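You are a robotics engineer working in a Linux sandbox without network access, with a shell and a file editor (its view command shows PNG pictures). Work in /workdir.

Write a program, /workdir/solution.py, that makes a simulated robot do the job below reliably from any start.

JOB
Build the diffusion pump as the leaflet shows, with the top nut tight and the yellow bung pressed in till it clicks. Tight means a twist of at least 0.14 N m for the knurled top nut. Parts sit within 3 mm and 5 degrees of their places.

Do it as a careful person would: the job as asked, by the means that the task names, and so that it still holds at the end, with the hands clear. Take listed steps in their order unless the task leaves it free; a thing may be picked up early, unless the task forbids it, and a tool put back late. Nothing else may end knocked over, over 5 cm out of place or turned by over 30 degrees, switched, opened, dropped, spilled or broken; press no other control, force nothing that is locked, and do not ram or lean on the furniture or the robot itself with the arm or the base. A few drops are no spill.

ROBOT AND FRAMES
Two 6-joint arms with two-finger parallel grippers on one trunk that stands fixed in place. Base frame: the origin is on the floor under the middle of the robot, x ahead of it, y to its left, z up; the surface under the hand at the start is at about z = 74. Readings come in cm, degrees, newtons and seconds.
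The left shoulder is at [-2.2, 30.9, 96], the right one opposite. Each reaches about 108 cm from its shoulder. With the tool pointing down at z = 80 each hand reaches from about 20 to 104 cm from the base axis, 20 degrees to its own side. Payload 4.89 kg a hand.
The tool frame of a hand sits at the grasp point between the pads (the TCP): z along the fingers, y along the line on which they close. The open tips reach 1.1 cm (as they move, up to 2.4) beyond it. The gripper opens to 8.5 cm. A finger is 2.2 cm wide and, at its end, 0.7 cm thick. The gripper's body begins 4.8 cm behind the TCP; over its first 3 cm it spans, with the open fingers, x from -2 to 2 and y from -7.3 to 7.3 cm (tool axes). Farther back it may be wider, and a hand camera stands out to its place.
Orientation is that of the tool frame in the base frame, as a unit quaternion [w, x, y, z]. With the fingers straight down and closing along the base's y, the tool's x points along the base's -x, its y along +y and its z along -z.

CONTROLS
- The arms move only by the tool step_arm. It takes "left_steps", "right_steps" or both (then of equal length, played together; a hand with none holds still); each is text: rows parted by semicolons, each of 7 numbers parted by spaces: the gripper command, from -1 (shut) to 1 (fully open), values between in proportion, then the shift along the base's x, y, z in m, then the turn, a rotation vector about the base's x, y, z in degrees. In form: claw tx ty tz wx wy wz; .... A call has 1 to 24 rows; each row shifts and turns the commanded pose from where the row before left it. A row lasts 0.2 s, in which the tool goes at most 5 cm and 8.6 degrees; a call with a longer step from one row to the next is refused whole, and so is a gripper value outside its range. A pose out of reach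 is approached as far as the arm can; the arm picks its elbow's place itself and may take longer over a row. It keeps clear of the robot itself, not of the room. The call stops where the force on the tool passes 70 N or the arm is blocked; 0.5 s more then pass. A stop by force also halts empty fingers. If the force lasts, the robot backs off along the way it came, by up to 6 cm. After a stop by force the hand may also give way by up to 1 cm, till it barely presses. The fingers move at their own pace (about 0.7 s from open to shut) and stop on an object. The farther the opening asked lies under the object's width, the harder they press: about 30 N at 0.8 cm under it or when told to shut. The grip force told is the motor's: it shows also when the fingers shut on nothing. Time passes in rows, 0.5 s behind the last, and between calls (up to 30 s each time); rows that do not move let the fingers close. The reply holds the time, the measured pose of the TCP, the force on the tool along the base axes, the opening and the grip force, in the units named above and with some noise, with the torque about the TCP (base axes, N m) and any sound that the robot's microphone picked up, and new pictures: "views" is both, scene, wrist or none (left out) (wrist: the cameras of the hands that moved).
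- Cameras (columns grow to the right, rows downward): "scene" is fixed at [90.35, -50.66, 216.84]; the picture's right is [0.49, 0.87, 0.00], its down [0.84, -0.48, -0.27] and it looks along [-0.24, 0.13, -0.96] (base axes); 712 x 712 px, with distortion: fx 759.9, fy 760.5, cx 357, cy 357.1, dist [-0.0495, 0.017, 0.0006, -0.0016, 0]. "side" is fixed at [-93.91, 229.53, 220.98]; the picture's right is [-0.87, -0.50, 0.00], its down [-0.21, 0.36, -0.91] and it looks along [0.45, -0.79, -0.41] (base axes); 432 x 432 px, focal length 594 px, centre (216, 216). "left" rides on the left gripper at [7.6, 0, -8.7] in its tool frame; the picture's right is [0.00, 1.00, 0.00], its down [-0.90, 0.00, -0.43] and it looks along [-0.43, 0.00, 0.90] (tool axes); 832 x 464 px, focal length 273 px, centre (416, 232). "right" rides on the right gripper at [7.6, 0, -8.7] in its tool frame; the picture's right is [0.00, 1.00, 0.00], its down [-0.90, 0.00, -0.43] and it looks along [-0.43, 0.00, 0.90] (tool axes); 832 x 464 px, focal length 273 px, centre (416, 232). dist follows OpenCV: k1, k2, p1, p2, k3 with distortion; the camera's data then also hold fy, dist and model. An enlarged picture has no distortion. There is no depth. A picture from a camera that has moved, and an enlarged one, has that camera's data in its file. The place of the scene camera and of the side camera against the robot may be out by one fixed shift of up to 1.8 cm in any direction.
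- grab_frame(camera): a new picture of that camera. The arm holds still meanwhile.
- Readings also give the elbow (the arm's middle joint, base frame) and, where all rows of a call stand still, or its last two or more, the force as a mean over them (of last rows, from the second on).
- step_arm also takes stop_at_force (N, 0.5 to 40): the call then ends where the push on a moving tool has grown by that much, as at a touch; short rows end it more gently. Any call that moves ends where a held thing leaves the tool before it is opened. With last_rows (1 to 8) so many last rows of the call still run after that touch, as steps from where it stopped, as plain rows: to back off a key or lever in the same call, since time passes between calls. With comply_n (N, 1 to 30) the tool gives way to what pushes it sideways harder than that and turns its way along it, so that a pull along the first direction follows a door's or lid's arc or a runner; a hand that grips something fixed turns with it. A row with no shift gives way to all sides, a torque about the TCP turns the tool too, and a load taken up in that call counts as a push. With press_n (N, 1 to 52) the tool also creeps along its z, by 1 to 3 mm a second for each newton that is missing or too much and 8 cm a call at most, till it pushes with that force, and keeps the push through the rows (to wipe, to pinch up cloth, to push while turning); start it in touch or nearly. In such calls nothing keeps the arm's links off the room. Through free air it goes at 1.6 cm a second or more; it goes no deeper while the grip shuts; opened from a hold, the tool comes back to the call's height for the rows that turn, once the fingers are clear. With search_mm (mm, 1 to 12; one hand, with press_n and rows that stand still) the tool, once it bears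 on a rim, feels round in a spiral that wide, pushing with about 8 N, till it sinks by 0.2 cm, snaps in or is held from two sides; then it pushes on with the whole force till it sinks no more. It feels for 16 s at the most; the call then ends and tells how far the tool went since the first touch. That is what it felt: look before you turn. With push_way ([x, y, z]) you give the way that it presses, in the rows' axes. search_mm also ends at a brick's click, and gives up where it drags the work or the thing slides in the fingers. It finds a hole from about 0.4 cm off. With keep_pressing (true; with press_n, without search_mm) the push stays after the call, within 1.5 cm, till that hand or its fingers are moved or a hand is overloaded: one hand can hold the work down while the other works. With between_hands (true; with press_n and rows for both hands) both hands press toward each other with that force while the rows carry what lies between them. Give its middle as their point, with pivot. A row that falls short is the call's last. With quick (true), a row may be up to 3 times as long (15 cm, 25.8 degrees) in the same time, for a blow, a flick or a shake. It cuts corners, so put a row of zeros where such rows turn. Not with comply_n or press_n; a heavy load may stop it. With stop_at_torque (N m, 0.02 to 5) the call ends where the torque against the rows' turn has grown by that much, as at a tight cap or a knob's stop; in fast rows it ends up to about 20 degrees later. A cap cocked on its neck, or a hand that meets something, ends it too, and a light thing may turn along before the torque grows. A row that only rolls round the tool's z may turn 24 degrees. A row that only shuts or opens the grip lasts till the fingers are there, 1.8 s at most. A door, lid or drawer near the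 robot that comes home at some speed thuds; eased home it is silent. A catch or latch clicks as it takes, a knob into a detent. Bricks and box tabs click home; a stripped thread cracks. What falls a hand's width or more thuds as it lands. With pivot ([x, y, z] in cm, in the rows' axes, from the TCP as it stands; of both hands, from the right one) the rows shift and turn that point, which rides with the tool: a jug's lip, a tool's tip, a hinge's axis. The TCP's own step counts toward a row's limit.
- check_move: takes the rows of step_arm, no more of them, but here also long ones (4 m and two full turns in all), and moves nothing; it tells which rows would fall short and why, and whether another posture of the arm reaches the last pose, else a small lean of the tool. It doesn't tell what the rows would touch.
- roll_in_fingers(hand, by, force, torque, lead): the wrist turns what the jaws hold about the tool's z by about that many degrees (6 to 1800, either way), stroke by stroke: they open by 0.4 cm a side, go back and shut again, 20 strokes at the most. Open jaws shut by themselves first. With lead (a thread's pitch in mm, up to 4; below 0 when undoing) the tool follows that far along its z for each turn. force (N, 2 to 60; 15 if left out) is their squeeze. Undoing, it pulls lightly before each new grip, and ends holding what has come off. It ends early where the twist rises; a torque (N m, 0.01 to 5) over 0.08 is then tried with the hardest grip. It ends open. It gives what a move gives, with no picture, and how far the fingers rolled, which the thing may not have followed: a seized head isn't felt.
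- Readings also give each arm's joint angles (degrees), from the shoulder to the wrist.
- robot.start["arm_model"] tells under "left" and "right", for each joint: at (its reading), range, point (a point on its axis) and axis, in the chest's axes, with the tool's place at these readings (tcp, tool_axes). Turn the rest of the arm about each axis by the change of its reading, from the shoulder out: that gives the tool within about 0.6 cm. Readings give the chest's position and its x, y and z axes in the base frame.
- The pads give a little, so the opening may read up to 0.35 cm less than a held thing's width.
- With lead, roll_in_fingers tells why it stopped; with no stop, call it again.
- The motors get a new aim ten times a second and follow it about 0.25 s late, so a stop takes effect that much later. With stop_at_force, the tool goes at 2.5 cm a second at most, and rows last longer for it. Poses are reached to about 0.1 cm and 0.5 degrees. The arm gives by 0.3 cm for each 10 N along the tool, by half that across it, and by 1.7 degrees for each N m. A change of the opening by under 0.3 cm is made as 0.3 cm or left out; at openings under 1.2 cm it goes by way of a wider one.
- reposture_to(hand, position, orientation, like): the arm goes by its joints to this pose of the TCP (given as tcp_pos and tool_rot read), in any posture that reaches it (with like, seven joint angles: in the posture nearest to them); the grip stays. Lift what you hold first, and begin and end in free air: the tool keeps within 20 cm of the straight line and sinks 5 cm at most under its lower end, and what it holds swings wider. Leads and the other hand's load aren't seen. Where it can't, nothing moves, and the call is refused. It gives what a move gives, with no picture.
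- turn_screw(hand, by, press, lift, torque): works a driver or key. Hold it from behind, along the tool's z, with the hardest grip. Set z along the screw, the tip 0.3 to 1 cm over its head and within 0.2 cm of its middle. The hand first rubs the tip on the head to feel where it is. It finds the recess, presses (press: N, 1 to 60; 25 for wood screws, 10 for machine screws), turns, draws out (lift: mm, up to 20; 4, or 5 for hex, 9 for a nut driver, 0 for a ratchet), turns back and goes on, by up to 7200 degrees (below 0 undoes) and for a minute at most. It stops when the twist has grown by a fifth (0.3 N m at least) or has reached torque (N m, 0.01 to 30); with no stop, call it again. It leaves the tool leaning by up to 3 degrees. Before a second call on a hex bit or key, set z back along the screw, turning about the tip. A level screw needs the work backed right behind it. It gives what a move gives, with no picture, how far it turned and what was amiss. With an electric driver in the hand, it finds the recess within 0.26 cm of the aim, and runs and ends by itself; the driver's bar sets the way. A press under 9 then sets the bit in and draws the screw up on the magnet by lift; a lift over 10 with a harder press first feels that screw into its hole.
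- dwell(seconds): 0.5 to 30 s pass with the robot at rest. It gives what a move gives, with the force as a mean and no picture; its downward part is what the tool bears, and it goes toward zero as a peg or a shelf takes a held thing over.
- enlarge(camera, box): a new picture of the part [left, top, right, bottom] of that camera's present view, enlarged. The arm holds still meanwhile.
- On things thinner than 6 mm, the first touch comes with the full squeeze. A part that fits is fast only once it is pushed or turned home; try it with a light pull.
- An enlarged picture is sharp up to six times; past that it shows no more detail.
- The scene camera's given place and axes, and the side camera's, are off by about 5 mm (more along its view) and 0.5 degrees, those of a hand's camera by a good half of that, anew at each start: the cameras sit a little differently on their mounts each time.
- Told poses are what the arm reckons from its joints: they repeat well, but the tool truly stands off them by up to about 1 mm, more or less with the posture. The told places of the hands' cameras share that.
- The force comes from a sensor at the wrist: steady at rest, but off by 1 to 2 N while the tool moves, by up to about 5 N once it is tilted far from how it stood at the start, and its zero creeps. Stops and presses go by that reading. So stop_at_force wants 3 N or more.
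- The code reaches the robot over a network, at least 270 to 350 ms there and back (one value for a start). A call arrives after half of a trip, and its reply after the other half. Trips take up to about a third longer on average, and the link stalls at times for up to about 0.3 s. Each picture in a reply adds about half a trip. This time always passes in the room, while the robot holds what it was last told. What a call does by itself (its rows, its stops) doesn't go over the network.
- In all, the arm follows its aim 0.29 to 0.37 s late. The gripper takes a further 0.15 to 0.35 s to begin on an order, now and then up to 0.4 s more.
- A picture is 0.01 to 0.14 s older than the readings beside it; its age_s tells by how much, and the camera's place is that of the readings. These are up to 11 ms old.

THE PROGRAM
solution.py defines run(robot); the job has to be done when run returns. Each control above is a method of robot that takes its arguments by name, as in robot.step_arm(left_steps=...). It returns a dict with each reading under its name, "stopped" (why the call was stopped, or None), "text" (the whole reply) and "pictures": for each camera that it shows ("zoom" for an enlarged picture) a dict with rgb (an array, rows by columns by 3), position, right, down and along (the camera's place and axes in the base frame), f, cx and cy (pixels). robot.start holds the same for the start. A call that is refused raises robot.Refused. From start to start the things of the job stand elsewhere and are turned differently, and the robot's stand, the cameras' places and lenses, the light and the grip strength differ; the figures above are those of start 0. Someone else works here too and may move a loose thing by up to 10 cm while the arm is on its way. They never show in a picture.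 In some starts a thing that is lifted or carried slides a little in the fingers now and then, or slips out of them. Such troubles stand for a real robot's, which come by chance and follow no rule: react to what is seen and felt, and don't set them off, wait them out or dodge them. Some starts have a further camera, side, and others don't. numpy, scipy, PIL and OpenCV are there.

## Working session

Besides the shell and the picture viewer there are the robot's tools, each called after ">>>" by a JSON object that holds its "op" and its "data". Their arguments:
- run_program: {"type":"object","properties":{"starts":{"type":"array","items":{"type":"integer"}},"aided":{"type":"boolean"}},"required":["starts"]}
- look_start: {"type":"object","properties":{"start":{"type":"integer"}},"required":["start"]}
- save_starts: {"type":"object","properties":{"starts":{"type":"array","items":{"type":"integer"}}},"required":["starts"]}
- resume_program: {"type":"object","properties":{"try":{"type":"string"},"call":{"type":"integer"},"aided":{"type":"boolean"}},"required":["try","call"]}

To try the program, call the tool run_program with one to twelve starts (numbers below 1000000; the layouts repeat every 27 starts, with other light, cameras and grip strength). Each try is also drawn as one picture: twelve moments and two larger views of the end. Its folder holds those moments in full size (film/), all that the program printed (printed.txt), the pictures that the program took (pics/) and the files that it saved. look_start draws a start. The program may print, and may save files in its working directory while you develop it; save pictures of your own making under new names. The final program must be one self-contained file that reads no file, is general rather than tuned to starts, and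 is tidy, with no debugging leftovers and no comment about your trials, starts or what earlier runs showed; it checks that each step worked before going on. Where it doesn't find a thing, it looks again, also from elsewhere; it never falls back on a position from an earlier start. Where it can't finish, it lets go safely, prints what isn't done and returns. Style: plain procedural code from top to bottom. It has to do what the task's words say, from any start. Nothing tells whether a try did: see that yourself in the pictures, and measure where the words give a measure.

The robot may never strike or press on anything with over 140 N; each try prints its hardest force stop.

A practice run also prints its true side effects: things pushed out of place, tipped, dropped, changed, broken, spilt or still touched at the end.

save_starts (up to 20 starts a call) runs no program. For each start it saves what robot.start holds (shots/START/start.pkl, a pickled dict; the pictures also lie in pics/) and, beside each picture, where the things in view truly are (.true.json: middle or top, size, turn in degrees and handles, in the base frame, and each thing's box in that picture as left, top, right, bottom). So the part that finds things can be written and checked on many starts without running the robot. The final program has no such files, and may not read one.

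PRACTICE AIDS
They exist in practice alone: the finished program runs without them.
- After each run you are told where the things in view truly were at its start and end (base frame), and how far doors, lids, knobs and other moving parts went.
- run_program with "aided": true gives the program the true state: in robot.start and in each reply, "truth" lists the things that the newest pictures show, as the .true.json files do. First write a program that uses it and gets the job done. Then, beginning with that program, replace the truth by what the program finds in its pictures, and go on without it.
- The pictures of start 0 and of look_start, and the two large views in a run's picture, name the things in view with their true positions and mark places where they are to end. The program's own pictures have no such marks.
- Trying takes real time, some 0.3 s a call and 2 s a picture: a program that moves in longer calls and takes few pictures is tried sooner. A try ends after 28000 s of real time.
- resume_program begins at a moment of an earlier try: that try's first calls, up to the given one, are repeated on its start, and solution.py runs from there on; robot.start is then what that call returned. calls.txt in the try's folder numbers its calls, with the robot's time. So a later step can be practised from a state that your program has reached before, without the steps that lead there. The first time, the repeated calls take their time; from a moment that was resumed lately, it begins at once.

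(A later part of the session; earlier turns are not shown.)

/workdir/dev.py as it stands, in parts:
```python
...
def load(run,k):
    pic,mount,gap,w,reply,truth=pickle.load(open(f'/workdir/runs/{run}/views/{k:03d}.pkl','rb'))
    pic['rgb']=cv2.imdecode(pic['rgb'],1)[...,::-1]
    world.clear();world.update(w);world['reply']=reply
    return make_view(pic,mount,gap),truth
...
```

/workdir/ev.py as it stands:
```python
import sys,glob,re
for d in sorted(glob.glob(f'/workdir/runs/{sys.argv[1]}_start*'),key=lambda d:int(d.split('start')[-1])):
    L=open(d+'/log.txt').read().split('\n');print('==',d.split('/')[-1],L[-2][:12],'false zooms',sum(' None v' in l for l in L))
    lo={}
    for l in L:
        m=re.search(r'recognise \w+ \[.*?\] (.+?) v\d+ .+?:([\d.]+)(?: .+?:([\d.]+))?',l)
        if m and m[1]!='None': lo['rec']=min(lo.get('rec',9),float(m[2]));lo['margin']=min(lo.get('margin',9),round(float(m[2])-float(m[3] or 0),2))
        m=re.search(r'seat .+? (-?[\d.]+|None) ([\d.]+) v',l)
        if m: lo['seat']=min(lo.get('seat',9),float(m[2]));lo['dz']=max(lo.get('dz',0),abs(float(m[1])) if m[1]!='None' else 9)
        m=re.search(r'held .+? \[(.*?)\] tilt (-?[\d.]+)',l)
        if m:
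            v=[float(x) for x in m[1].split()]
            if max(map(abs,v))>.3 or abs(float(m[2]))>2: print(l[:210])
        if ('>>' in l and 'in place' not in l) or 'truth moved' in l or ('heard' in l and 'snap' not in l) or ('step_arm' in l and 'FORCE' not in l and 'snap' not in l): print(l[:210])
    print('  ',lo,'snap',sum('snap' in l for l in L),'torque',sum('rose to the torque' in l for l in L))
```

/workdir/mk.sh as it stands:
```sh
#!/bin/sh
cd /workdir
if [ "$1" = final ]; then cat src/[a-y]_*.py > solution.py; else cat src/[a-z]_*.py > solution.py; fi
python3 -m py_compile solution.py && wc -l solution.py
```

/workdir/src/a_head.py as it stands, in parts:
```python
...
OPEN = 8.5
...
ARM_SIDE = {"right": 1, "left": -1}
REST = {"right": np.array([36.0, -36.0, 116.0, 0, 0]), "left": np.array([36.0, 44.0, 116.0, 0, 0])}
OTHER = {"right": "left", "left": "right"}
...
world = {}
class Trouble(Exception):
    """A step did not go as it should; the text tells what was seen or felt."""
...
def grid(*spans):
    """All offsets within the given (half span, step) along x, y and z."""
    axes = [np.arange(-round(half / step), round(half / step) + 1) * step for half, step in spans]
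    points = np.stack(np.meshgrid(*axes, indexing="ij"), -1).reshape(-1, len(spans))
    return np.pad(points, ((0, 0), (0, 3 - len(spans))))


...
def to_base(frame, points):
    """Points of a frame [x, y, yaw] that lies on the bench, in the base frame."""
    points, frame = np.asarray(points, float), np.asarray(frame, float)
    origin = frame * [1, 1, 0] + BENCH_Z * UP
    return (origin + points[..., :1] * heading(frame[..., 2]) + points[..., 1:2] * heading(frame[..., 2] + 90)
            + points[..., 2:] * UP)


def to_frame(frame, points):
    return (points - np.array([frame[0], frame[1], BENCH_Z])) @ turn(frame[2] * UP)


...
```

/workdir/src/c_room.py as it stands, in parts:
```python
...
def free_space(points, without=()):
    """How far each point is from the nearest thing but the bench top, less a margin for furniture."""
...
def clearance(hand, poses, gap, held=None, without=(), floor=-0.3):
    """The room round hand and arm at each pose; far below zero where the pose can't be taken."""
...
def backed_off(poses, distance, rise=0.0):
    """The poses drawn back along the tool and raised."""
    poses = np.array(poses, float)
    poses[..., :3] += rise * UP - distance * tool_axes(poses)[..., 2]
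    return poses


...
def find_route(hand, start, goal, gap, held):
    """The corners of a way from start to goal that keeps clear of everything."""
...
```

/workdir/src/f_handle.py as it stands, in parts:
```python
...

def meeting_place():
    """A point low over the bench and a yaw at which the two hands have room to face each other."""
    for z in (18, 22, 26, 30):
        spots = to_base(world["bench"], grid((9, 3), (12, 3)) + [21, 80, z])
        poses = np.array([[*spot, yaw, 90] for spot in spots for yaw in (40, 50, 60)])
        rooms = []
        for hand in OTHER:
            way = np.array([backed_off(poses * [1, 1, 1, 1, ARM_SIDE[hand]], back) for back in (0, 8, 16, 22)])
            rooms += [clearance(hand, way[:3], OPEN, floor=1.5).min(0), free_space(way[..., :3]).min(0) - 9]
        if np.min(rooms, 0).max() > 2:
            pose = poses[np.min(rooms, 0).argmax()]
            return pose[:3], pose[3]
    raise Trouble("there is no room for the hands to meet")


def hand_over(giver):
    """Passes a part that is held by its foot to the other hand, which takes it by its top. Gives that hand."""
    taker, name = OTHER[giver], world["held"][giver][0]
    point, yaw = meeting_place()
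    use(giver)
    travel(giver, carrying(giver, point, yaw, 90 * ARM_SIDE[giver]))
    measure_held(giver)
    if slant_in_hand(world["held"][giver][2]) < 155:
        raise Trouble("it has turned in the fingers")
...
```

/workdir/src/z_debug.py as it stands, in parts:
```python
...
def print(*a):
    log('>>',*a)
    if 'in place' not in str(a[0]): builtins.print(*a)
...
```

```bash
cd /workdir; cat > t18.py <<'EOF'
from dev import *
import os,dev
for run in ('010_start6','010_start1','010_start3','011_start13','010_start8'):
    v,t=load(run,35)
    print(run,world['bench'],world['leaflet'])
    for z in (14,18,22,26,30):
        spots=grid((18,3),(18,3))+[45,0,74+z]
        poses=np.array([[*s,yaw,90] for s in spots for yaw in range(20,161,10)])
        rooms=[]
        for hand in OTHER:
            P=poses*[1,1,1,1,ARM_SIDE[hand]]
            if hand=='left': P[P[:,3]>90,3:]=P[P[:,3]>90,3:]*[1,-1]-[180,0]
            way=np.array([backed_off(P,b) for b in (0,8,16)])
            rooms+=[clearance(hand,way,OPEN,floor=1.5).min(0)]
        r=np.min(rooms,0);ok=r>2
        print('  ',z,[(int((x>2).sum())) for x in rooms],ok.sum(),sorted(set(poses[ok,3])),poses[r.argmax()],r.max().round(1))
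EOF
python3 t18.py; python3 - <<'EOF'
import pickle,numpy as np
import glob
f=glob.glob('/workdir/shots/*/start.pkl')[0]
s=pickle.load(open(f,'rb'))
for h in('right','left'):
    m=s['arm_model'][h]
    print(h,m if not isinstance(m,dict) else {k:v for k,v in m.items()})
EOF
```

```text
010_start6 [ 25.05 -94.2    0.3 ] [ 82.5  -29.75   1.  ]
   14 [59, 294] 0 [] [ 27 -18  88  20  90] -99.0
   18 [413, 633] 224 [np.int64(20), np.int64(30), np.int64(40), np.int64(50), np.int64(60), np.int64(70), np.int64(110), np.int64(120), np.int64(130), np.int64(140), np.int64(150), np.int64(160)] [36 12 92 50 90] 18.4
   22 [431, 629] 236 [np.int64(20), np.int64(30), np.int64(40), np.int64(50), np.int64(60), np.int64(70), np.int64(110), np.int64(120), np.int64(130), np.int64(140), np.int64(150), np.int64(160)] [36 12 96 50 90] 18.4
   26 [573, 625] 336 [np.int64(20), np.int64(30), np.int64(40), np.int64(50), np.int64(60), np.int64(70), np.int64(110), np.int64(120), np.int64(130), np.int64(140), np.int64(150), np.int64(160)] [ 36  12 100  50  90] 18.6
   30 [601, 613] 333 [np.int64(20), np.int64(30), np.int64(40), np.int64(50), np.int64(60), np.int64(70), np.int64(110), np.int64(120), np.int64(130), np.int64(140), np.int64(150), np.int64(160)] [ 36  12 104  50  90] 18.6
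010_start1 [ 29.65 -93.9    0.  ] [ 87.8  -27.85   1.  ]
   14 [90, 294] 0 [] [ 27 -18  88  20  90] -99.0
   18 [463, 633] 260 [np.int64(20), np.int64(30), np.int64(40), np.int64(50), np.int64(60), np.int64(70), np.int64(120), np.int64(130), np.int64(140), np.int64(150), np.int64(160)] [45 12 92 50 90] 19.6
   22 [529, 629] 285 [np.int64(20), np.int64(30), np.int64(40), np.int64(50), np.int64(60), np.int64(70), np.int64(120), np.int64(130), np.int64(140), np.int64(150), np.int64(160)] [45  6 96 40 90] 19.8
   26 [603, 625] 342 [np.int64(20), np.int64(30), np.int64(40), np.int64(50), np.int64(60), np.int64(70), np.int64(120), np.int64(130), np.int64(140), np.int64(150), np.int64(160)] [ 45   6 100  40  90] 19.8
   30 [592, 613] 325 [np.int64(20), np.int64(30), np.int64(40), np.int64(50), np.int64(60), np.int64(70), np.int64(120), np.int64(130), np.int64(140), np.int64(150), np.int64(160)] [ 45   6 104  40  90] 19.8
010_start3 [ 34.55 -93.9    0.  ] [ 91.75 -35.25  -0.4 ]
   14 [92, 294] 0 [] [ 27 -18  88  20  90] -99.0
   18 [479, 633] 240 [np.int64(20), np.int64(30), np.int64(40), np.int64(50), np.int64(60), np.int64(70), np.int64(120), np.int64(130), np.int64(140), np.int64(150), np.int64(160)] [48 12 92 50 90] 20.0
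   22 [567, 629] 310 [np.int64(20), np.int64(30), np.int64(40), np.int64(50), np.int64(60), np.int64(70), np.int64(120), np.int64(130), np.int64(140), np.int64(150), np.int64(160)] [51 12 96 50 90] 20.2
   26 [590, 625] 331 [np.int64(20), np.int64(30), np.int64(40), np.int64(50), np.int64(60), np.int64(70), np.int64(120), np.int64(130), np.int64(140), np.int64(150), np.int64(160)] [ 51  12 100  50  90] 20.3
   30 [578, 613] 313 [np.int64(20), np.int64(30), np.int64(40), np.int64(50), np.int64(60), np.int64(70), np.int64(120), np.int64(130), np.int64(140), np.int64(150), np.int64(160)] [ 57  18 104  50  90] 20.1
011_start13 [ 30.05 -98.9    0.3 ] [ 88.3 -37.    1. ]
   14 [75, 292] 0 [] [ 27 -18  88  20  90] -99.0
   18 [429, 630] 243 [np.int64(20), np.int64(30), np.int64(40), np.int64(50), np.int64(60), np.int64(70), np.int64(110), np.int64(120), np.int64(130), np.int64(140), np.int64(150), np.int64(160)] [33 12 92 50 90] 22.0
   22 [454, 626] 258 [np.int64(20), np.int64(30), np.int64(40), np.int64(50), np.int64(60), np.int64(70), np.int64(110), np.int64(120), np.int64(130), np.int64(140), np.int64(150), np.int64(160)] [33 12 96 50 90] 22.0
   26 [592, 625] 344 [np.int64(20), np.int64(30), np.int64(40), np.int64(50), np.int64(60), np.int64(70), np.int64(110), np.int64(120), np.int64(130), np.int64(140), np.int64(150), np.int64(160)] [ 33  12 100  50  90] 22.3
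   30 [602, 613] 333 [np.int64(20), np.int64(30), np.int64(40), np.int64(50), np.int64(60), np.int64(70), np.int64(110), np.int64(120), np.int64(130), np.int64(140), np.int64(150), np.int64(160)] [ 30  15 104  60  90] 22.6
010_start8 [ 43.   -93.75  -0.7 ] [100.466 -24.99    0.7  ]
   14 [165, 294] 0 [] [ 27 -18  88  20  90] -99.0
   18 [530, 633] 286 [np.int64(20), np.int64(30), np.int64(40), np.int64(50), np.int64(60), np.int64(70), np.int64(120), np.int64(130), np.int64(140), np.int64(150), np.int64(160)] [57 12 92 50 90] 20.1
   22 [568, 629] 312 [np.int64(20), np.int64(30), np.int64(40), np.int64(50), np.int64(60), np.int64(70), np.int64(120), np.int64(130), np.int64(140), np.int64(150), np.int64(160)] [60 15 96 50 90] 20.0
   26 [563, 625] 305 [np.int64(20), np.int64(30), np.int64(40), np.int64(50), np.int64(60), np.int64(70), np.int64(120), np.int64(130), np.int64(140), np.int64(150), np.int64(160)] [ 57  15 100  50  90] 19.7
   30 [554, 613] 289 [np.int64(20), np.int64(30), np.int64(40), np.int64(50), np.int64(60), np.int64(70), np.int64(120), np.int64(130), np.int64(140), np.int64(150), np.int64(160)] [ 57  18 104  50  90] 19.4
right {'at': [-40.28, -38.71, 0.0, 121.31, 82.72, 90.09, -40.38], 'range': [[-170.0, 170.0], [-95.0, 112.0], [0.0, 0.0], [2.0, 164.0], [-66.0, 273.0], [-170.0, 170.0], [-175.0, 175.0]], 'point': [[6.0, -42.0, 0.0], [14.92, -31.47, 0.0], [14.92, -31.47, 0.0], [-13.82, -24.28, 33.16], [15.83, -49.42, 38.21], [24.04, -39.73, 38.21], [31.68, -46.22, 28.24]], 'axis': [[0.0, 0.0, 1.0], [0.6466, 0.7629, 0.0], [0.0, 0.0, 0.0], [0.6466, 0.7629, 0.0], [-0.6466, -0.7629, 0.0], [-0.7629, 0.6466, -0.0022], [0.0006, -0.0027, -1.0]], 'slides': [False, False, False, False, False, False, False], 'tcp': [31.69, -46.26, 14.03], 'tool_axes': [[-1.0, -0.0017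, -0.0006], [-0.0017, 1.0, -0.0027], [0.0006, -0.0027, -1.0]]}
left {'at': [34.38, 28.06, 0.0, 66.45, 94.47, 90.09, 34.32], 'range': [[-170.0, 170.0], [-95.0, 112.0], [0.0, 0.0], [2.0, 164.0], [-66.0, 273.0], [-170.0, 170.0], [-175.0, 175.0]], 'point': [[6.0, 42.0, 0.0], [-1.79, 30.61, 0.0], [-1.79, 30.61, 0.0], [22.1, 30.13, 37.51], [54.35, 8.07, 34.42], [47.18, -2.42, 34.42], [55.44, -8.04, 24.42]], 'axis': [[0.0, 0.0, -1.0], [0.5647, 0.8253, 0.0], [0.0, 0.0, 0.0], [0.5647, 0.8253, 0.0], [-0.5647, -0.8253, 0.0], [0.8253, -0.5647, -0.0007], [-0.0003, -0.0018, 1.0]], 'slides': [False, False, False, False, False, False, False], 'tcp': [55.44, -8.02, 10.21], 'tool_axes': [[-1.0, 0.0011, -0.0003], [0.0011, 1.0, 0.0018], [0.0003, 0.0018, -1.0]]}
```

```bash
cd /workdir; python3 - <<'EOF'
s=open('src/f_handle.py').read()
i=s.index('def meeting_place');j=s.index('def hand_over')
s=s[:i]+'''def meeting_place():
    """A point low over the bench, far from its edges, and a yaw at which the two hands have room to face each other."""
    spots = grid((9, 3), (18, 3), (6, 4)) + [21, 91, 26]
    spots = spots[np.argsort(np.linalg.norm((spots - [27, 80, 16]) * [1, 1, 3], axis=1))]
    poses = np.array([[*spot, yaw, 90] for spot in to_base(world["bench"], spots) for yaw in (40, 30, 50)])
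    free = True
    for hand in OTHER:
        way = np.array([backed_off(poses * [1, 1, 1, 1, ARM_SIDE[hand]], back) for back in (-2, 6, 12, 18)])
        free &= (clearance(hand, way, OPEN, floor=1.5).min(0) > 2) & (free_space(way[..., :3]).min(0) > 11)
    if not free.any():
        raise Trouble("there is no room for the hands to meet")
    return poses[free][0, :3], poses[free][0, 3]


'''+s[j:]
open('src/f_handle.py','w').write(s)
EOF
cat > t18.py <<'EOF'
from dev import *
import os
for run in sorted(glob.glob('runs/01[01]_start*')):
    run=run.split('/')[1]
    if not os.path.exists(f'runs/{run}/views/035.pkl'): continue
    v,t=load(run,35)
    t0=time.time()
    try: m=meeting_place()
    except Trouble as e: print(run,e);continue
    R=[]
    for h in OTHER:
        for back in (0,11):
            g=backed_off(np.r_[m[0],m[1],90*ARM_SIDE[h]],back)
            try: R.append(len(find_route(h,REST[h],g,8.5,None)))
            except Trouble: R.append(None)
    print(run,world['bench'],to_frame(world['bench'],m[0]),m,R,round(time.time()-t0,1))
EOF
python3 t18.py
```

```text
010_start1 [ 29.65 -93.9    0.  ] [24. 97. 18.] (array([53.65,  3.1 , 92.  ]), np.float64(40.0)) [5, 5, 2, 2] 0.4
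010_start10 [ 35.05 -93.95   0.3 ] [18. 97. 18.] (array([52.542,  3.143, 92.   ]), np.float64(40.0)) [5, 5, 2, 2] 0.3
010_start3 [ 34.55 -93.9    0.  ] [18. 97. 18.] (array([52.55,  3.1 , 92.  ]), np.float64(40.0)) [5, 5, 2, 2] 0.3
010_start6 [ 25.05 -94.2    0.3 ] [24. 97. 18.] (array([48.542,  2.924, 92.   ]), np.float64(30.0)) [5, 5, 2, 2] 0.3
010_start7 [ 35.1 -94.1   0.3] [ 15. 103.  18.] (array([49.56 ,  8.977, 92.   ]), np.float64(50.0)) [5, 5, 2, 2] 0.3
010_start8 [ 43.   -93.75  -0.7 ] [ 15. 103.  18.] (array([59.257,  9.059, 92.   ]), np.float64(50.0)) [2, 5, 2, 2] 0.3
011_start10 [ 34.9  -93.95   0.3 ] [18. 97. 18.] (array([52.392,  3.143, 92.   ]), np.float64(40.0)) [5, 5, 2, 2] 0.3
011_start11 [ 24.75 -93.9    0.  ] [27. 97. 18.] (array([51.75,  3.1 , 92.  ]), np.float64(40.0)) [5, 5, 2, 2] 0.3
011_start12 [ 29.6 -93.9   0. ] [18. 97. 18.] (array([47.6,  3.1, 92. ]), np.float64(30.0)) [5, 5, 2, 2] 0.3
011_start13 [ 30.05 -98.9    0.3 ] [ 18. 100.  18.] (array([47.526,  1.193, 92.   ]), np.float64(30.0)) [5, 5, 2, 2] 0.2
011_start2 [ 24.8 -94.    0.3] [ 18. 103.  18.] (array([42.26 ,  9.093, 92.   ]), np.float64(40.0)) [5, 5, 2, 2] 0.3
011_start27 [ 24.75 -94.2    0.  ] [24. 97. 18.] (array([48.75,  2.8 , 92.  ]), np.float64(30.0)) [5, 5, 2, 2] 0.3
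011_start28 [ 29.6 -93.9   0. ] [24. 97. 18.] (array([53.6,  3.1, 92. ]), np.float64(40.0)) [5, 5, 2, 2] 0.3
011_start30 [ 34.95 -94.     0.3 ] [18. 97. 18.] (array([52.442,  3.093, 92.   ]), np.float64(40.0)) [5, 5, 2, 2] 0.3
011_start35 [ 43.4 -94.   -0.4] [ 15. 103.  18.] (array([59.119,  8.893, 92.   ]), np.float64(50.0)) [2, 5, 2, 2] 0.2
011_start4 [ 30.05 -93.85   0.3 ] [15. 97. 18.] (array([44.542,  3.227, 92.   ]), np.float64(30.0)) [5, 5, 2, 2] 0.3
011_start5 [ 30.   -98.85   0.3 ] [ 18. 100.  18.] (array([47.476,  1.243, 92.   ]), np.float64(30.0)) [5, 5, 2, 2] 0.2
011_start9 [ 24.75 -94.05   0.  ] [24. 97. 18.] (array([48.75,  2.95, 92.  ]), np.float64(30.0)) [5, 5, 2, 2] 0.3
```

```bash
cd /workdir; ./mk.sh
```

```text
1657 solution.py
```

>>> {"op": "run_program", "data": {"starts": [10,11,5], "aided": true}}

```text
start 10: the program crashed; ended at 106 s after 61 calls; force stops 0; side effects: none; picture: runs/013_start10/film.png
truly, at the start (base frame, cm): splash plate middle [60.0, -9.6, 74.4], turned 77.0 degrees; large chimney middle [85.0, -1.4, 75.2], turned -34.0 degrees; large jet skirt middle [79.5, -73.2, 74.7], turned 120.0 degrees; medium chimney middle [84.9, -12.4, 75.1], turned -157.0 degrees; medium jet skirt middle [61.1, -31.6, 74.7], turned -146.0 degrees; small chimney middle [65.3, -23.6, 75.0], turned 96.0 degrees; small jet skirt middle [71.4, -15.9, 74.7], turned 78.0 degrees; copper cold cap middle [65.0, -46.6, 74.8], turned -155.0 degrees; pump barrel middle [96.3, 1.6, 80.2], turned -132.0 degrees; knurled top nut middle [75.1, -64.8, 74.6], turned 76.0 degrees; inlet bung middle [97.3, -63.2, 75.2], turned 7.0 degrees; cap middle [16.7, -64.5, 92.7], turned -171.0 degrees; lab bottle middle [16.7, -64.5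, 86.6], turned -171.0 degrees
truly, at the end (base frame, cm): splash plate middle [65.0, -3.9, 74.4], turned 74.0 degrees; large chimney middle [85.0, -1.4, 75.2], turned -34.0 degrees; large jet skirt middle [79.5, -73.2, 74.7], turned 120.0 degrees; medium chimney middle [84.9, -12.4, 75.1], turned -157.0 degrees; medium jet skirt middle [61.1, -31.6, 74.7], turned -146.0 degrees; small chimney middle [65.3, -23.6, 75.0], turned 96.0 degrees; small jet skirt middle [71.4, -15.9, 74.7], turned 78.0 degrees; copper cold cap middle [65.0, -46.6, 74.8], turned -155.0 degrees; pump barrel middle [96.3, 1.6, 80.2], turned -132.0 degrees; knurled top nut middle [75.1, -64.8, 74.6], turned 76.0 degrees; diffusion pump leaflet middle [96.0, -37.1, 87.3], turned -91.0 degrees
splash plate: the splash plate slipped out of the fingers
Traceback (most recent call last):
  File "solution.py", line 1239, in take
    shut_on(hand, name, place)
    ~~~~~~~^^^^^^^^^^^^^^^^^^^
  File "solution.py", line 1627, in w
    r=f(*a,**k);after(r,*a,**k);return r
  File "solution.py", line 1225, in shut_on
    raise Trouble(f"the fingers shut to {found:.1f} cm, which is not its width")
<run_path>.Trouble: the fingers shut to 0.0 cm, which is not its width

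During handling of the above exception, another exception occurred:

Traceback (most recent call last):
  File "solution.py", line 1657, in run
    t=time.time();_run(Spy(robot));builtins.print('built',len(world['built']),'t',world['reply']['t'],'views',DBG['n'],'real',round(time.time()-t))
                  ~~~~^^^^^^^^^^^^
  File "solution.py", line 1579, in run
    fit_part(name)
    ~~~~~~~~^^^^^^
  File "solution.py", line 1654, in fit_part
    DBG['part']=n;return _fit(n)
                         ~~~~^^^
  File "solution.py", line 1553, in fit_part
    let_go_on_pump = advance(name)
  File "solution.py", line 1522, in advance
    hand = take(name)
  File "solution.py", line 1244, in take
    hunt(name, np.r_[middle_of(name, place)[:2], BENCH_Z], 4.0)
    ~~~~^^^^^^^^^^^^^^^^^^^^^^^^^^^^^^^^^^^^^^^^^^^^^^^^^^^^^^^
  File "solution.py", line 1105, in hunt
    for yaw in (0, 80, 150, -80) if look_at("right", point + 2 * UP, 19, yaw, ["pump"] * (off_axis(point) < 1))]
                                                                              ~~~~~~~~~^~~~~~~~~~~~~~~~~~~~~~~
TypeError: can't multiply sequence by non-int of type 'numpy.bool'

start 11: the program crashed; ended at 217 s after 114 calls; force stops 0; side effects: none; picture: runs/013_start11/film.png
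truly, at the start (base frame, cm): splash plate middle [59.3, -10.6, 74.4], turned 150.0 degrees; large chimney middle [69.5, -10.4, 75.2], turned -140.0 degrees; large jet skirt middle [76.6, -56.8, 74.7], turned 133.0 degrees; medium chimney middle [66.9, -18.2, 75.1], turned 171.0 degrees; medium jet skirt middle [53.9, -56.9, 74.7], turned 176.0 degrees; small chimney middle [55.3, -20.0, 75.0], turned 13.0 degrees; small jet skirt middle [72.2, -16.8, 74.7], turned -45.0 degrees; copper cold cap middle [53.5, -29.6, 74.8], turned 129.0 degrees; pump barrel middle [87.0, -1.7, 80.2], turned -75.0 degrees; knurled top nut middle [67.3, -66.0, 74.6], turned 19.0 degrees; inlet bung middle [67.5, -58.7, 75.2], turned 14.0 degrees
truly, at the end (base frame, cm): splash plate middle [66.6, -30.9, 77.8], turned 156.0 degrees; large chimney middle [66.7, -31.0, 79.5], turned -149.0 degrees; large jet skirt middle [81.5, -67.7, 74.7], turned 132.0 degrees; medium chimney middle [66.9, -18.2, 75.1], turned 171.0 degrees; medium jet skirt middle [53.9, -56.9, 74.7], turned 176.0 degrees; small chimney middle [55.3, -20.0, 75.0], turned 13.0 degrees; small jet skirt middle [72.2, -16.8, 74.7], turned -45.0 degrees; copper cold cap middle [53.5, -29.6, 74.8], turned 129.0 degrees; pump barrel middle [87.0, -1.7, 80.2], turned -75.0 degrees; knurled top nut middle [67.3, -66.0, 74.6], turned 19.0 degrees; inlet bung middle [67.5, -58.7, 75.2], turned 14.0 degrees; box file middle [90.6, -86.0, 92.0], turned -90.0 degrees; diffusion pump leaflet middle [92.4, -32.3, 87.3], turned -90.0 degrees
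splash plate: the splash plate slipped out of the fingers
large skirt: the large skirt slipped out of the fingers
Traceback (most recent call last):
  File "solution.py", line 1239, in take
    shut_on(hand, name, place)
    ~~~~~~~^^^^^^^^^^^^^^^^^^^
  File "solution.py", line 1627, in w
    r=f(*a,**k);after(r,*a,**k);return r
  File "solution.py", line 1225, in shut_on
    raise Trouble(f"the fingers shut to {found:.1f} cm, which is not its width")
<run_path>.Trouble: the fingers shut to 0.0 cm, which is not its width

During handling of the above exception, another exception occurred:

Traceback (most recent call last):
  File "solution.py", line 1657, in run
    t=time.time();_run(Spy(robot));builtins.print('built',len(world['built']),'t',world['reply']['t'],'views',DBG['n'],'real',round(time.time()-t))
                  ~~~~^^^^^^^^^^^^
  File "solution.py", line 1579, in run
    fit_part(name)
    ~~~~~~~~^^^^^^
  File "solution.py", line 1654, in fit_part
    DBG['part']=n;return _fit(n)
                         ~~~~^^^
  File "solution.py", line 1553, in fit_part
    let_go_on_pump = advance(name)
  File "solution.py", line 1522, in advance
    hand = take(name)
  File "solution.py", line 1244, in take
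    hunt(name, np.r_[middle_of(name, place)[:2], BENCH_Z], 4.0)
    ~~~~^^^^^^^^^^^^^^^^^^^^^^^^^^^^^^^^^^^^^^^^^^^^^^^^^^^^^^^
  File "solution.py", line 1105, in hunt
    for yaw in (0, 80, 150, -80) if look_at("right", point + 2 * UP, 19, yaw, ["pump"] * (off_axis(point) < 1))]
                                                                              ~~~~~~~~~^~~~~~~~~~~~~~~~~~~~~~~
TypeError: can't multiply sequence by non-int of type 'numpy.bool'

start 5: the program ran to its end; ended at 733 s after 292 calls; force stops 0; side effects: none; picture: runs/013_start5/film.png
truly, at the start (base frame, cm): splash plate middle [59.7, -9.1, 74.4], turned -153.0 degrees; large chimney middle [76.8, -17.2, 75.2], turned 128.0 degrees; large jet skirt middle [66.9, -21.5, 74.7], turned 167.0 degrees; medium chimney middle [53.5, -28.0, 75.1], turned -95.0 degrees; medium jet skirt middle [80.9, -57.4, 74.7], turned -78.0 degrees; small chimney middle [83.2, -16.9, 75.0], turned -61.0 degrees; small jet skirt middle [60.5, -43.4, 74.7], turned -138.0 degrees; copper cold cap middle [81.0, -70.6, 74.8], turned -36.0 degrees; pump barrel middle [79.8, -28.8, 80.2], turned -156.0 degrees; knurled top nut middle [73.8, -56.6, 74.6], turned 87.0 degrees; inlet bung middle [81.8, -44.4, 75.2], turned -159.0 degrees; cap middle [11.7, -69.5, 92.7], turned -171.0 degrees; lab bottle middle [11.7, -69.5, 86.6], turned -171.0 degrees
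truly, at the end (base frame, cm): splash plate middle [71.6, -35.9, 77.8], turned -153.0 degrees; large chimney middle [71.6, -35.9, 79.5], turned 129.0 degrees; large jet skirt middle [71.7, -36.0, 80.5], turned 164.0 degrees; medium chimney middle [71.7, -36.0, 82.4], turned -95.0 degrees; medium jet skirt middle [71.6, -35.9, 83.3], turned -78.0 degrees; small chimney middle [71.6, -35.9, 85.1], turned -62.0 degrees; small jet skirt middle [71.7, -36.0, 85.9], turned -124.0 degrees; copper cold cap middle [71.7, -35.9, 87.5], turned -36.0 degrees; pump barrel middle [71.7, -36.0, 83.6], turned -156.0 degrees; knurled top nut middle [71.6, -36.0, 87.3], turned 38.0 degrees; inlet bung middle [71.7, -36.0, 90.3], turned -159.0 degrees
small skirt: the small skirt slipped out of the fingers
built 11 t 733.2 views 73 real 310
```

```bash
cd /workdir; tail -n 14 runs/013_start10/log.txt | cut -c1-260; echo; tail -n 16 runs/013_start11/log.txt | cut -c1-260; python3 ev.py 013
```

```text
[36 60] look [ 76.37  -1.7  105.96  -0.     0.11] True
[38 60]   recognise right [96.38  1.57 80.2 ] barrel v27 barrel:0.89 barrel:0.57 barrel:0.57 [96.41  1.65 80.2 ] [0. 0. 1.] TRUE [96.3, 1.6, 80.2] 0
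[38 60] grip splash plate (np.float64(0.0), 'right', array([59.86, -9.65, 76.36,  0.  ,  0.  ]), np.float64(6.800000000000001))
[38 60] grip splash plate (np.float64(0.0), 'right', array([59.86, -9.65, 76.36,  0.  ,  0.  ]), np.float64(6.800000000000001))
[42 67]   recognise right [59.86 -9.65 74.45] splash plate v29 splash plate:0.76 small chimney:0.37 top nut:0.32 [59.93 -9.59 74.45] [0. 0. 1.] TRUE [60.0, -9.6, 74.4] 0
[46 78]   shut right splash plate [59.85 -9.58 76.4   0.    0.  ] 4.29 (array([-0.01,  0.  ,  2.38]), array([ 0., -0., -1.]))
[47 78]     step_arm stopped in row 3 (right hand): the held thing left the tool [] [59.98, -9.63, 78.89] [0.4, 0.8, 0.4] [-0.1, 0.05, 0.0] 3.08
[47 80] >> splash plate: the splash plate slipped out of the fingers
[48 83] look [ 59.95  -9.59 106.02   0.     0.  ] True
[50 83]   recognise right [60.01 -9.62 75.2 ] splash plate v31 splash plate:0.81 large skirt:0.39 top nut:0.31 [60.06 -9.61 74.45] [0. 0. 1.] TRUE [60.0, -9.6, 74.4] 0
[51 83]   recognise right [43.96 14.7  75.2 ] None v32 top nut:0.12 small chimney:0.11 large chimney:0.11
[51 83] grip splash plate (np.float64(0.0), 'right', array([60.06, -9.61, 76.36,  0.  ,  0.  ]), np.float64(6.800000000000001))
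[51 83] grip splash plate (np.float64(0.0), 'right', array([60.06, -9.61, 76.36,  0.  ,  0.  ]), np.float64(6.800000000000001))
[55 90]   recognise right [60.06 -9.61 74.45] splash plate v34 splash plate:0.79 small chimney:0.36 top nut:0.34 [60.04 -9.6  74.45] [0. 0. 1.] TRUE [60.0, -9.6, 74.4] 0

[77 143]   shut right large chimney [ 69.45 -10.42  77.3   -0.    -0.23] 3.47 (array([-0.01,  0.  ,  3.29]), array([ 0.,  0., -1.]))
[83 153]   held large chimney [-0.   -0.05 -0.02] tilt -0.2 v36 large chimney:0.7 large chimney:0.76 large chimney:0.77 mid [ 66.63 -31.02  92.01] TRUE [66.7, -31.0, 92.0] 0 gap 3.47
[87 166]   lowered large chimney [ 66.63 -31.    79.95] 80.21 [0.2, -1.0, -0.8]
[91 172]   seat large chimney 0.05 0.67 v37  TRUE [66.7, -31.0, 79.5] 0
[91 172] >> large chimney: in place
[91 172] grip large skirt (np.float64(0.0), 'right', array([ 76.68, -56.8 ,  76.31,   0.  ,   0.  ]), np.float64(7.1))
[91 172] grip large skirt (np.float64(0.0), 'right', array([ 76.68, -56.8 ,  76.31,   0.  ,   0.  ]), np.float64(7.1))
[95 178]   recognise right [ 76.68 -56.8   74.75] large skirt v39 large skirt:0.84 small chimney:0.27 top nut:0.26 [ 76.58 -56.8   74.75] [0. 0. 1.] TRUE [76.6, -56.8, 74.7] 0
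[99 189]   shut right large skirt [ 76.53 -56.75  76.24   0.11   0.11] 4.56 (array([-0.07,  0.  ,  2.22]), array([-0., -0., -1.]))
[101 191]     step_arm stopped in row 6 (right hand): the held thing left the tool [] [76.55, -56.73, 86.64] [-0.2, -0.7, -0.8] [0.09, -0.04, -0.03] 2.92
[101 192] >> large skirt: the large skirt slipped out of the fingers
[102 195] look [ 76.53 -56.73 106.01   0.11  -0.11] True
[104 195]   recognise right [ 76.87 -60.16  75.2 ] large skirt v41 large skirt:0.85 top nut:0.28 small chimney:0.25 [ 76.93 -60.2   74.75] [0. 0. 1.] TRUE [77.0, -60.2, 74.7] 0
[104 195] grip large skirt (np.float64(0.0), 'right', array([ 76.93, -60.2 ,  76.31,   0.  ,   0.  ]), np.float64(7.1))
[104 195] grip large skirt (np.float64(0.0), 'right', array([ 76.93, -60.2 ,  76.31,   0.  ,   0.  ]), np.float64(7.1))
[108 201]   recognise right [ 76.93 -60.2   74.75] large skirt v43 large skirt:0.82 top nut:0.3 small skirt:0.27 [ 76.92 -60.18  74.75] [0. 0. 1.] TRUE [77.0, -60.2, 74.7] 0
== 013_start5 [290 728] >> false zooms 3
[174 343]     step_arm stopped in row 3 (right hand): the held thing left the tool [] [60.46, -43.43, 79.0] [-0.7, 0.4, -0.8] [-0.05, -0.11, 0.01] 0.0
[174 344] >> small skirt: the small skirt slipped out of the fingers
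   {'rec': 0.65, 'margin': 0.06, 'seat': 0.35, 'dz': 9} snap 1 torque 1
== 013_start10 [55 90]   re false zooms 6
[47 78]     step_arm stopped in row 3 (right hand): the held thing left the tool [] [59.98, -9.63, 78.89] [0.4, 0.8, 0.4] [-0.1, 0.05, 0.0] 3.08
[47 80] >> splash plate: the splash plate slipped out of the fingers
   {'rec': 0.76, 'margin': 0.27} snap 0 torque 0
== 013_start11 [108 201]    false zooms 2
[45 77]     step_arm stopped in row 3 (right hand): the held thing left the tool [] [59.29, -10.55, 78.86] [0.6, 0.5, -1.0] [-0.07, 0.08, -0.02] 3.31
[45 78] >> splash plate: the splash plate slipped out of the fingers
[101 191]     step_arm stopped in row 6 (right hand): the held thing left the tool [] [76.55, -56.73, 86.64] [-0.2, -0.7, -0.8] [0.09, -0.04, -0.03] 2.92
[101 192] >> large skirt: the large skirt slipped out of the fingers
   {'rec': 0.56, 'margin': 0.02, 'seat': 0.66, 'dz': 0.05} snap 0 torque 0
```

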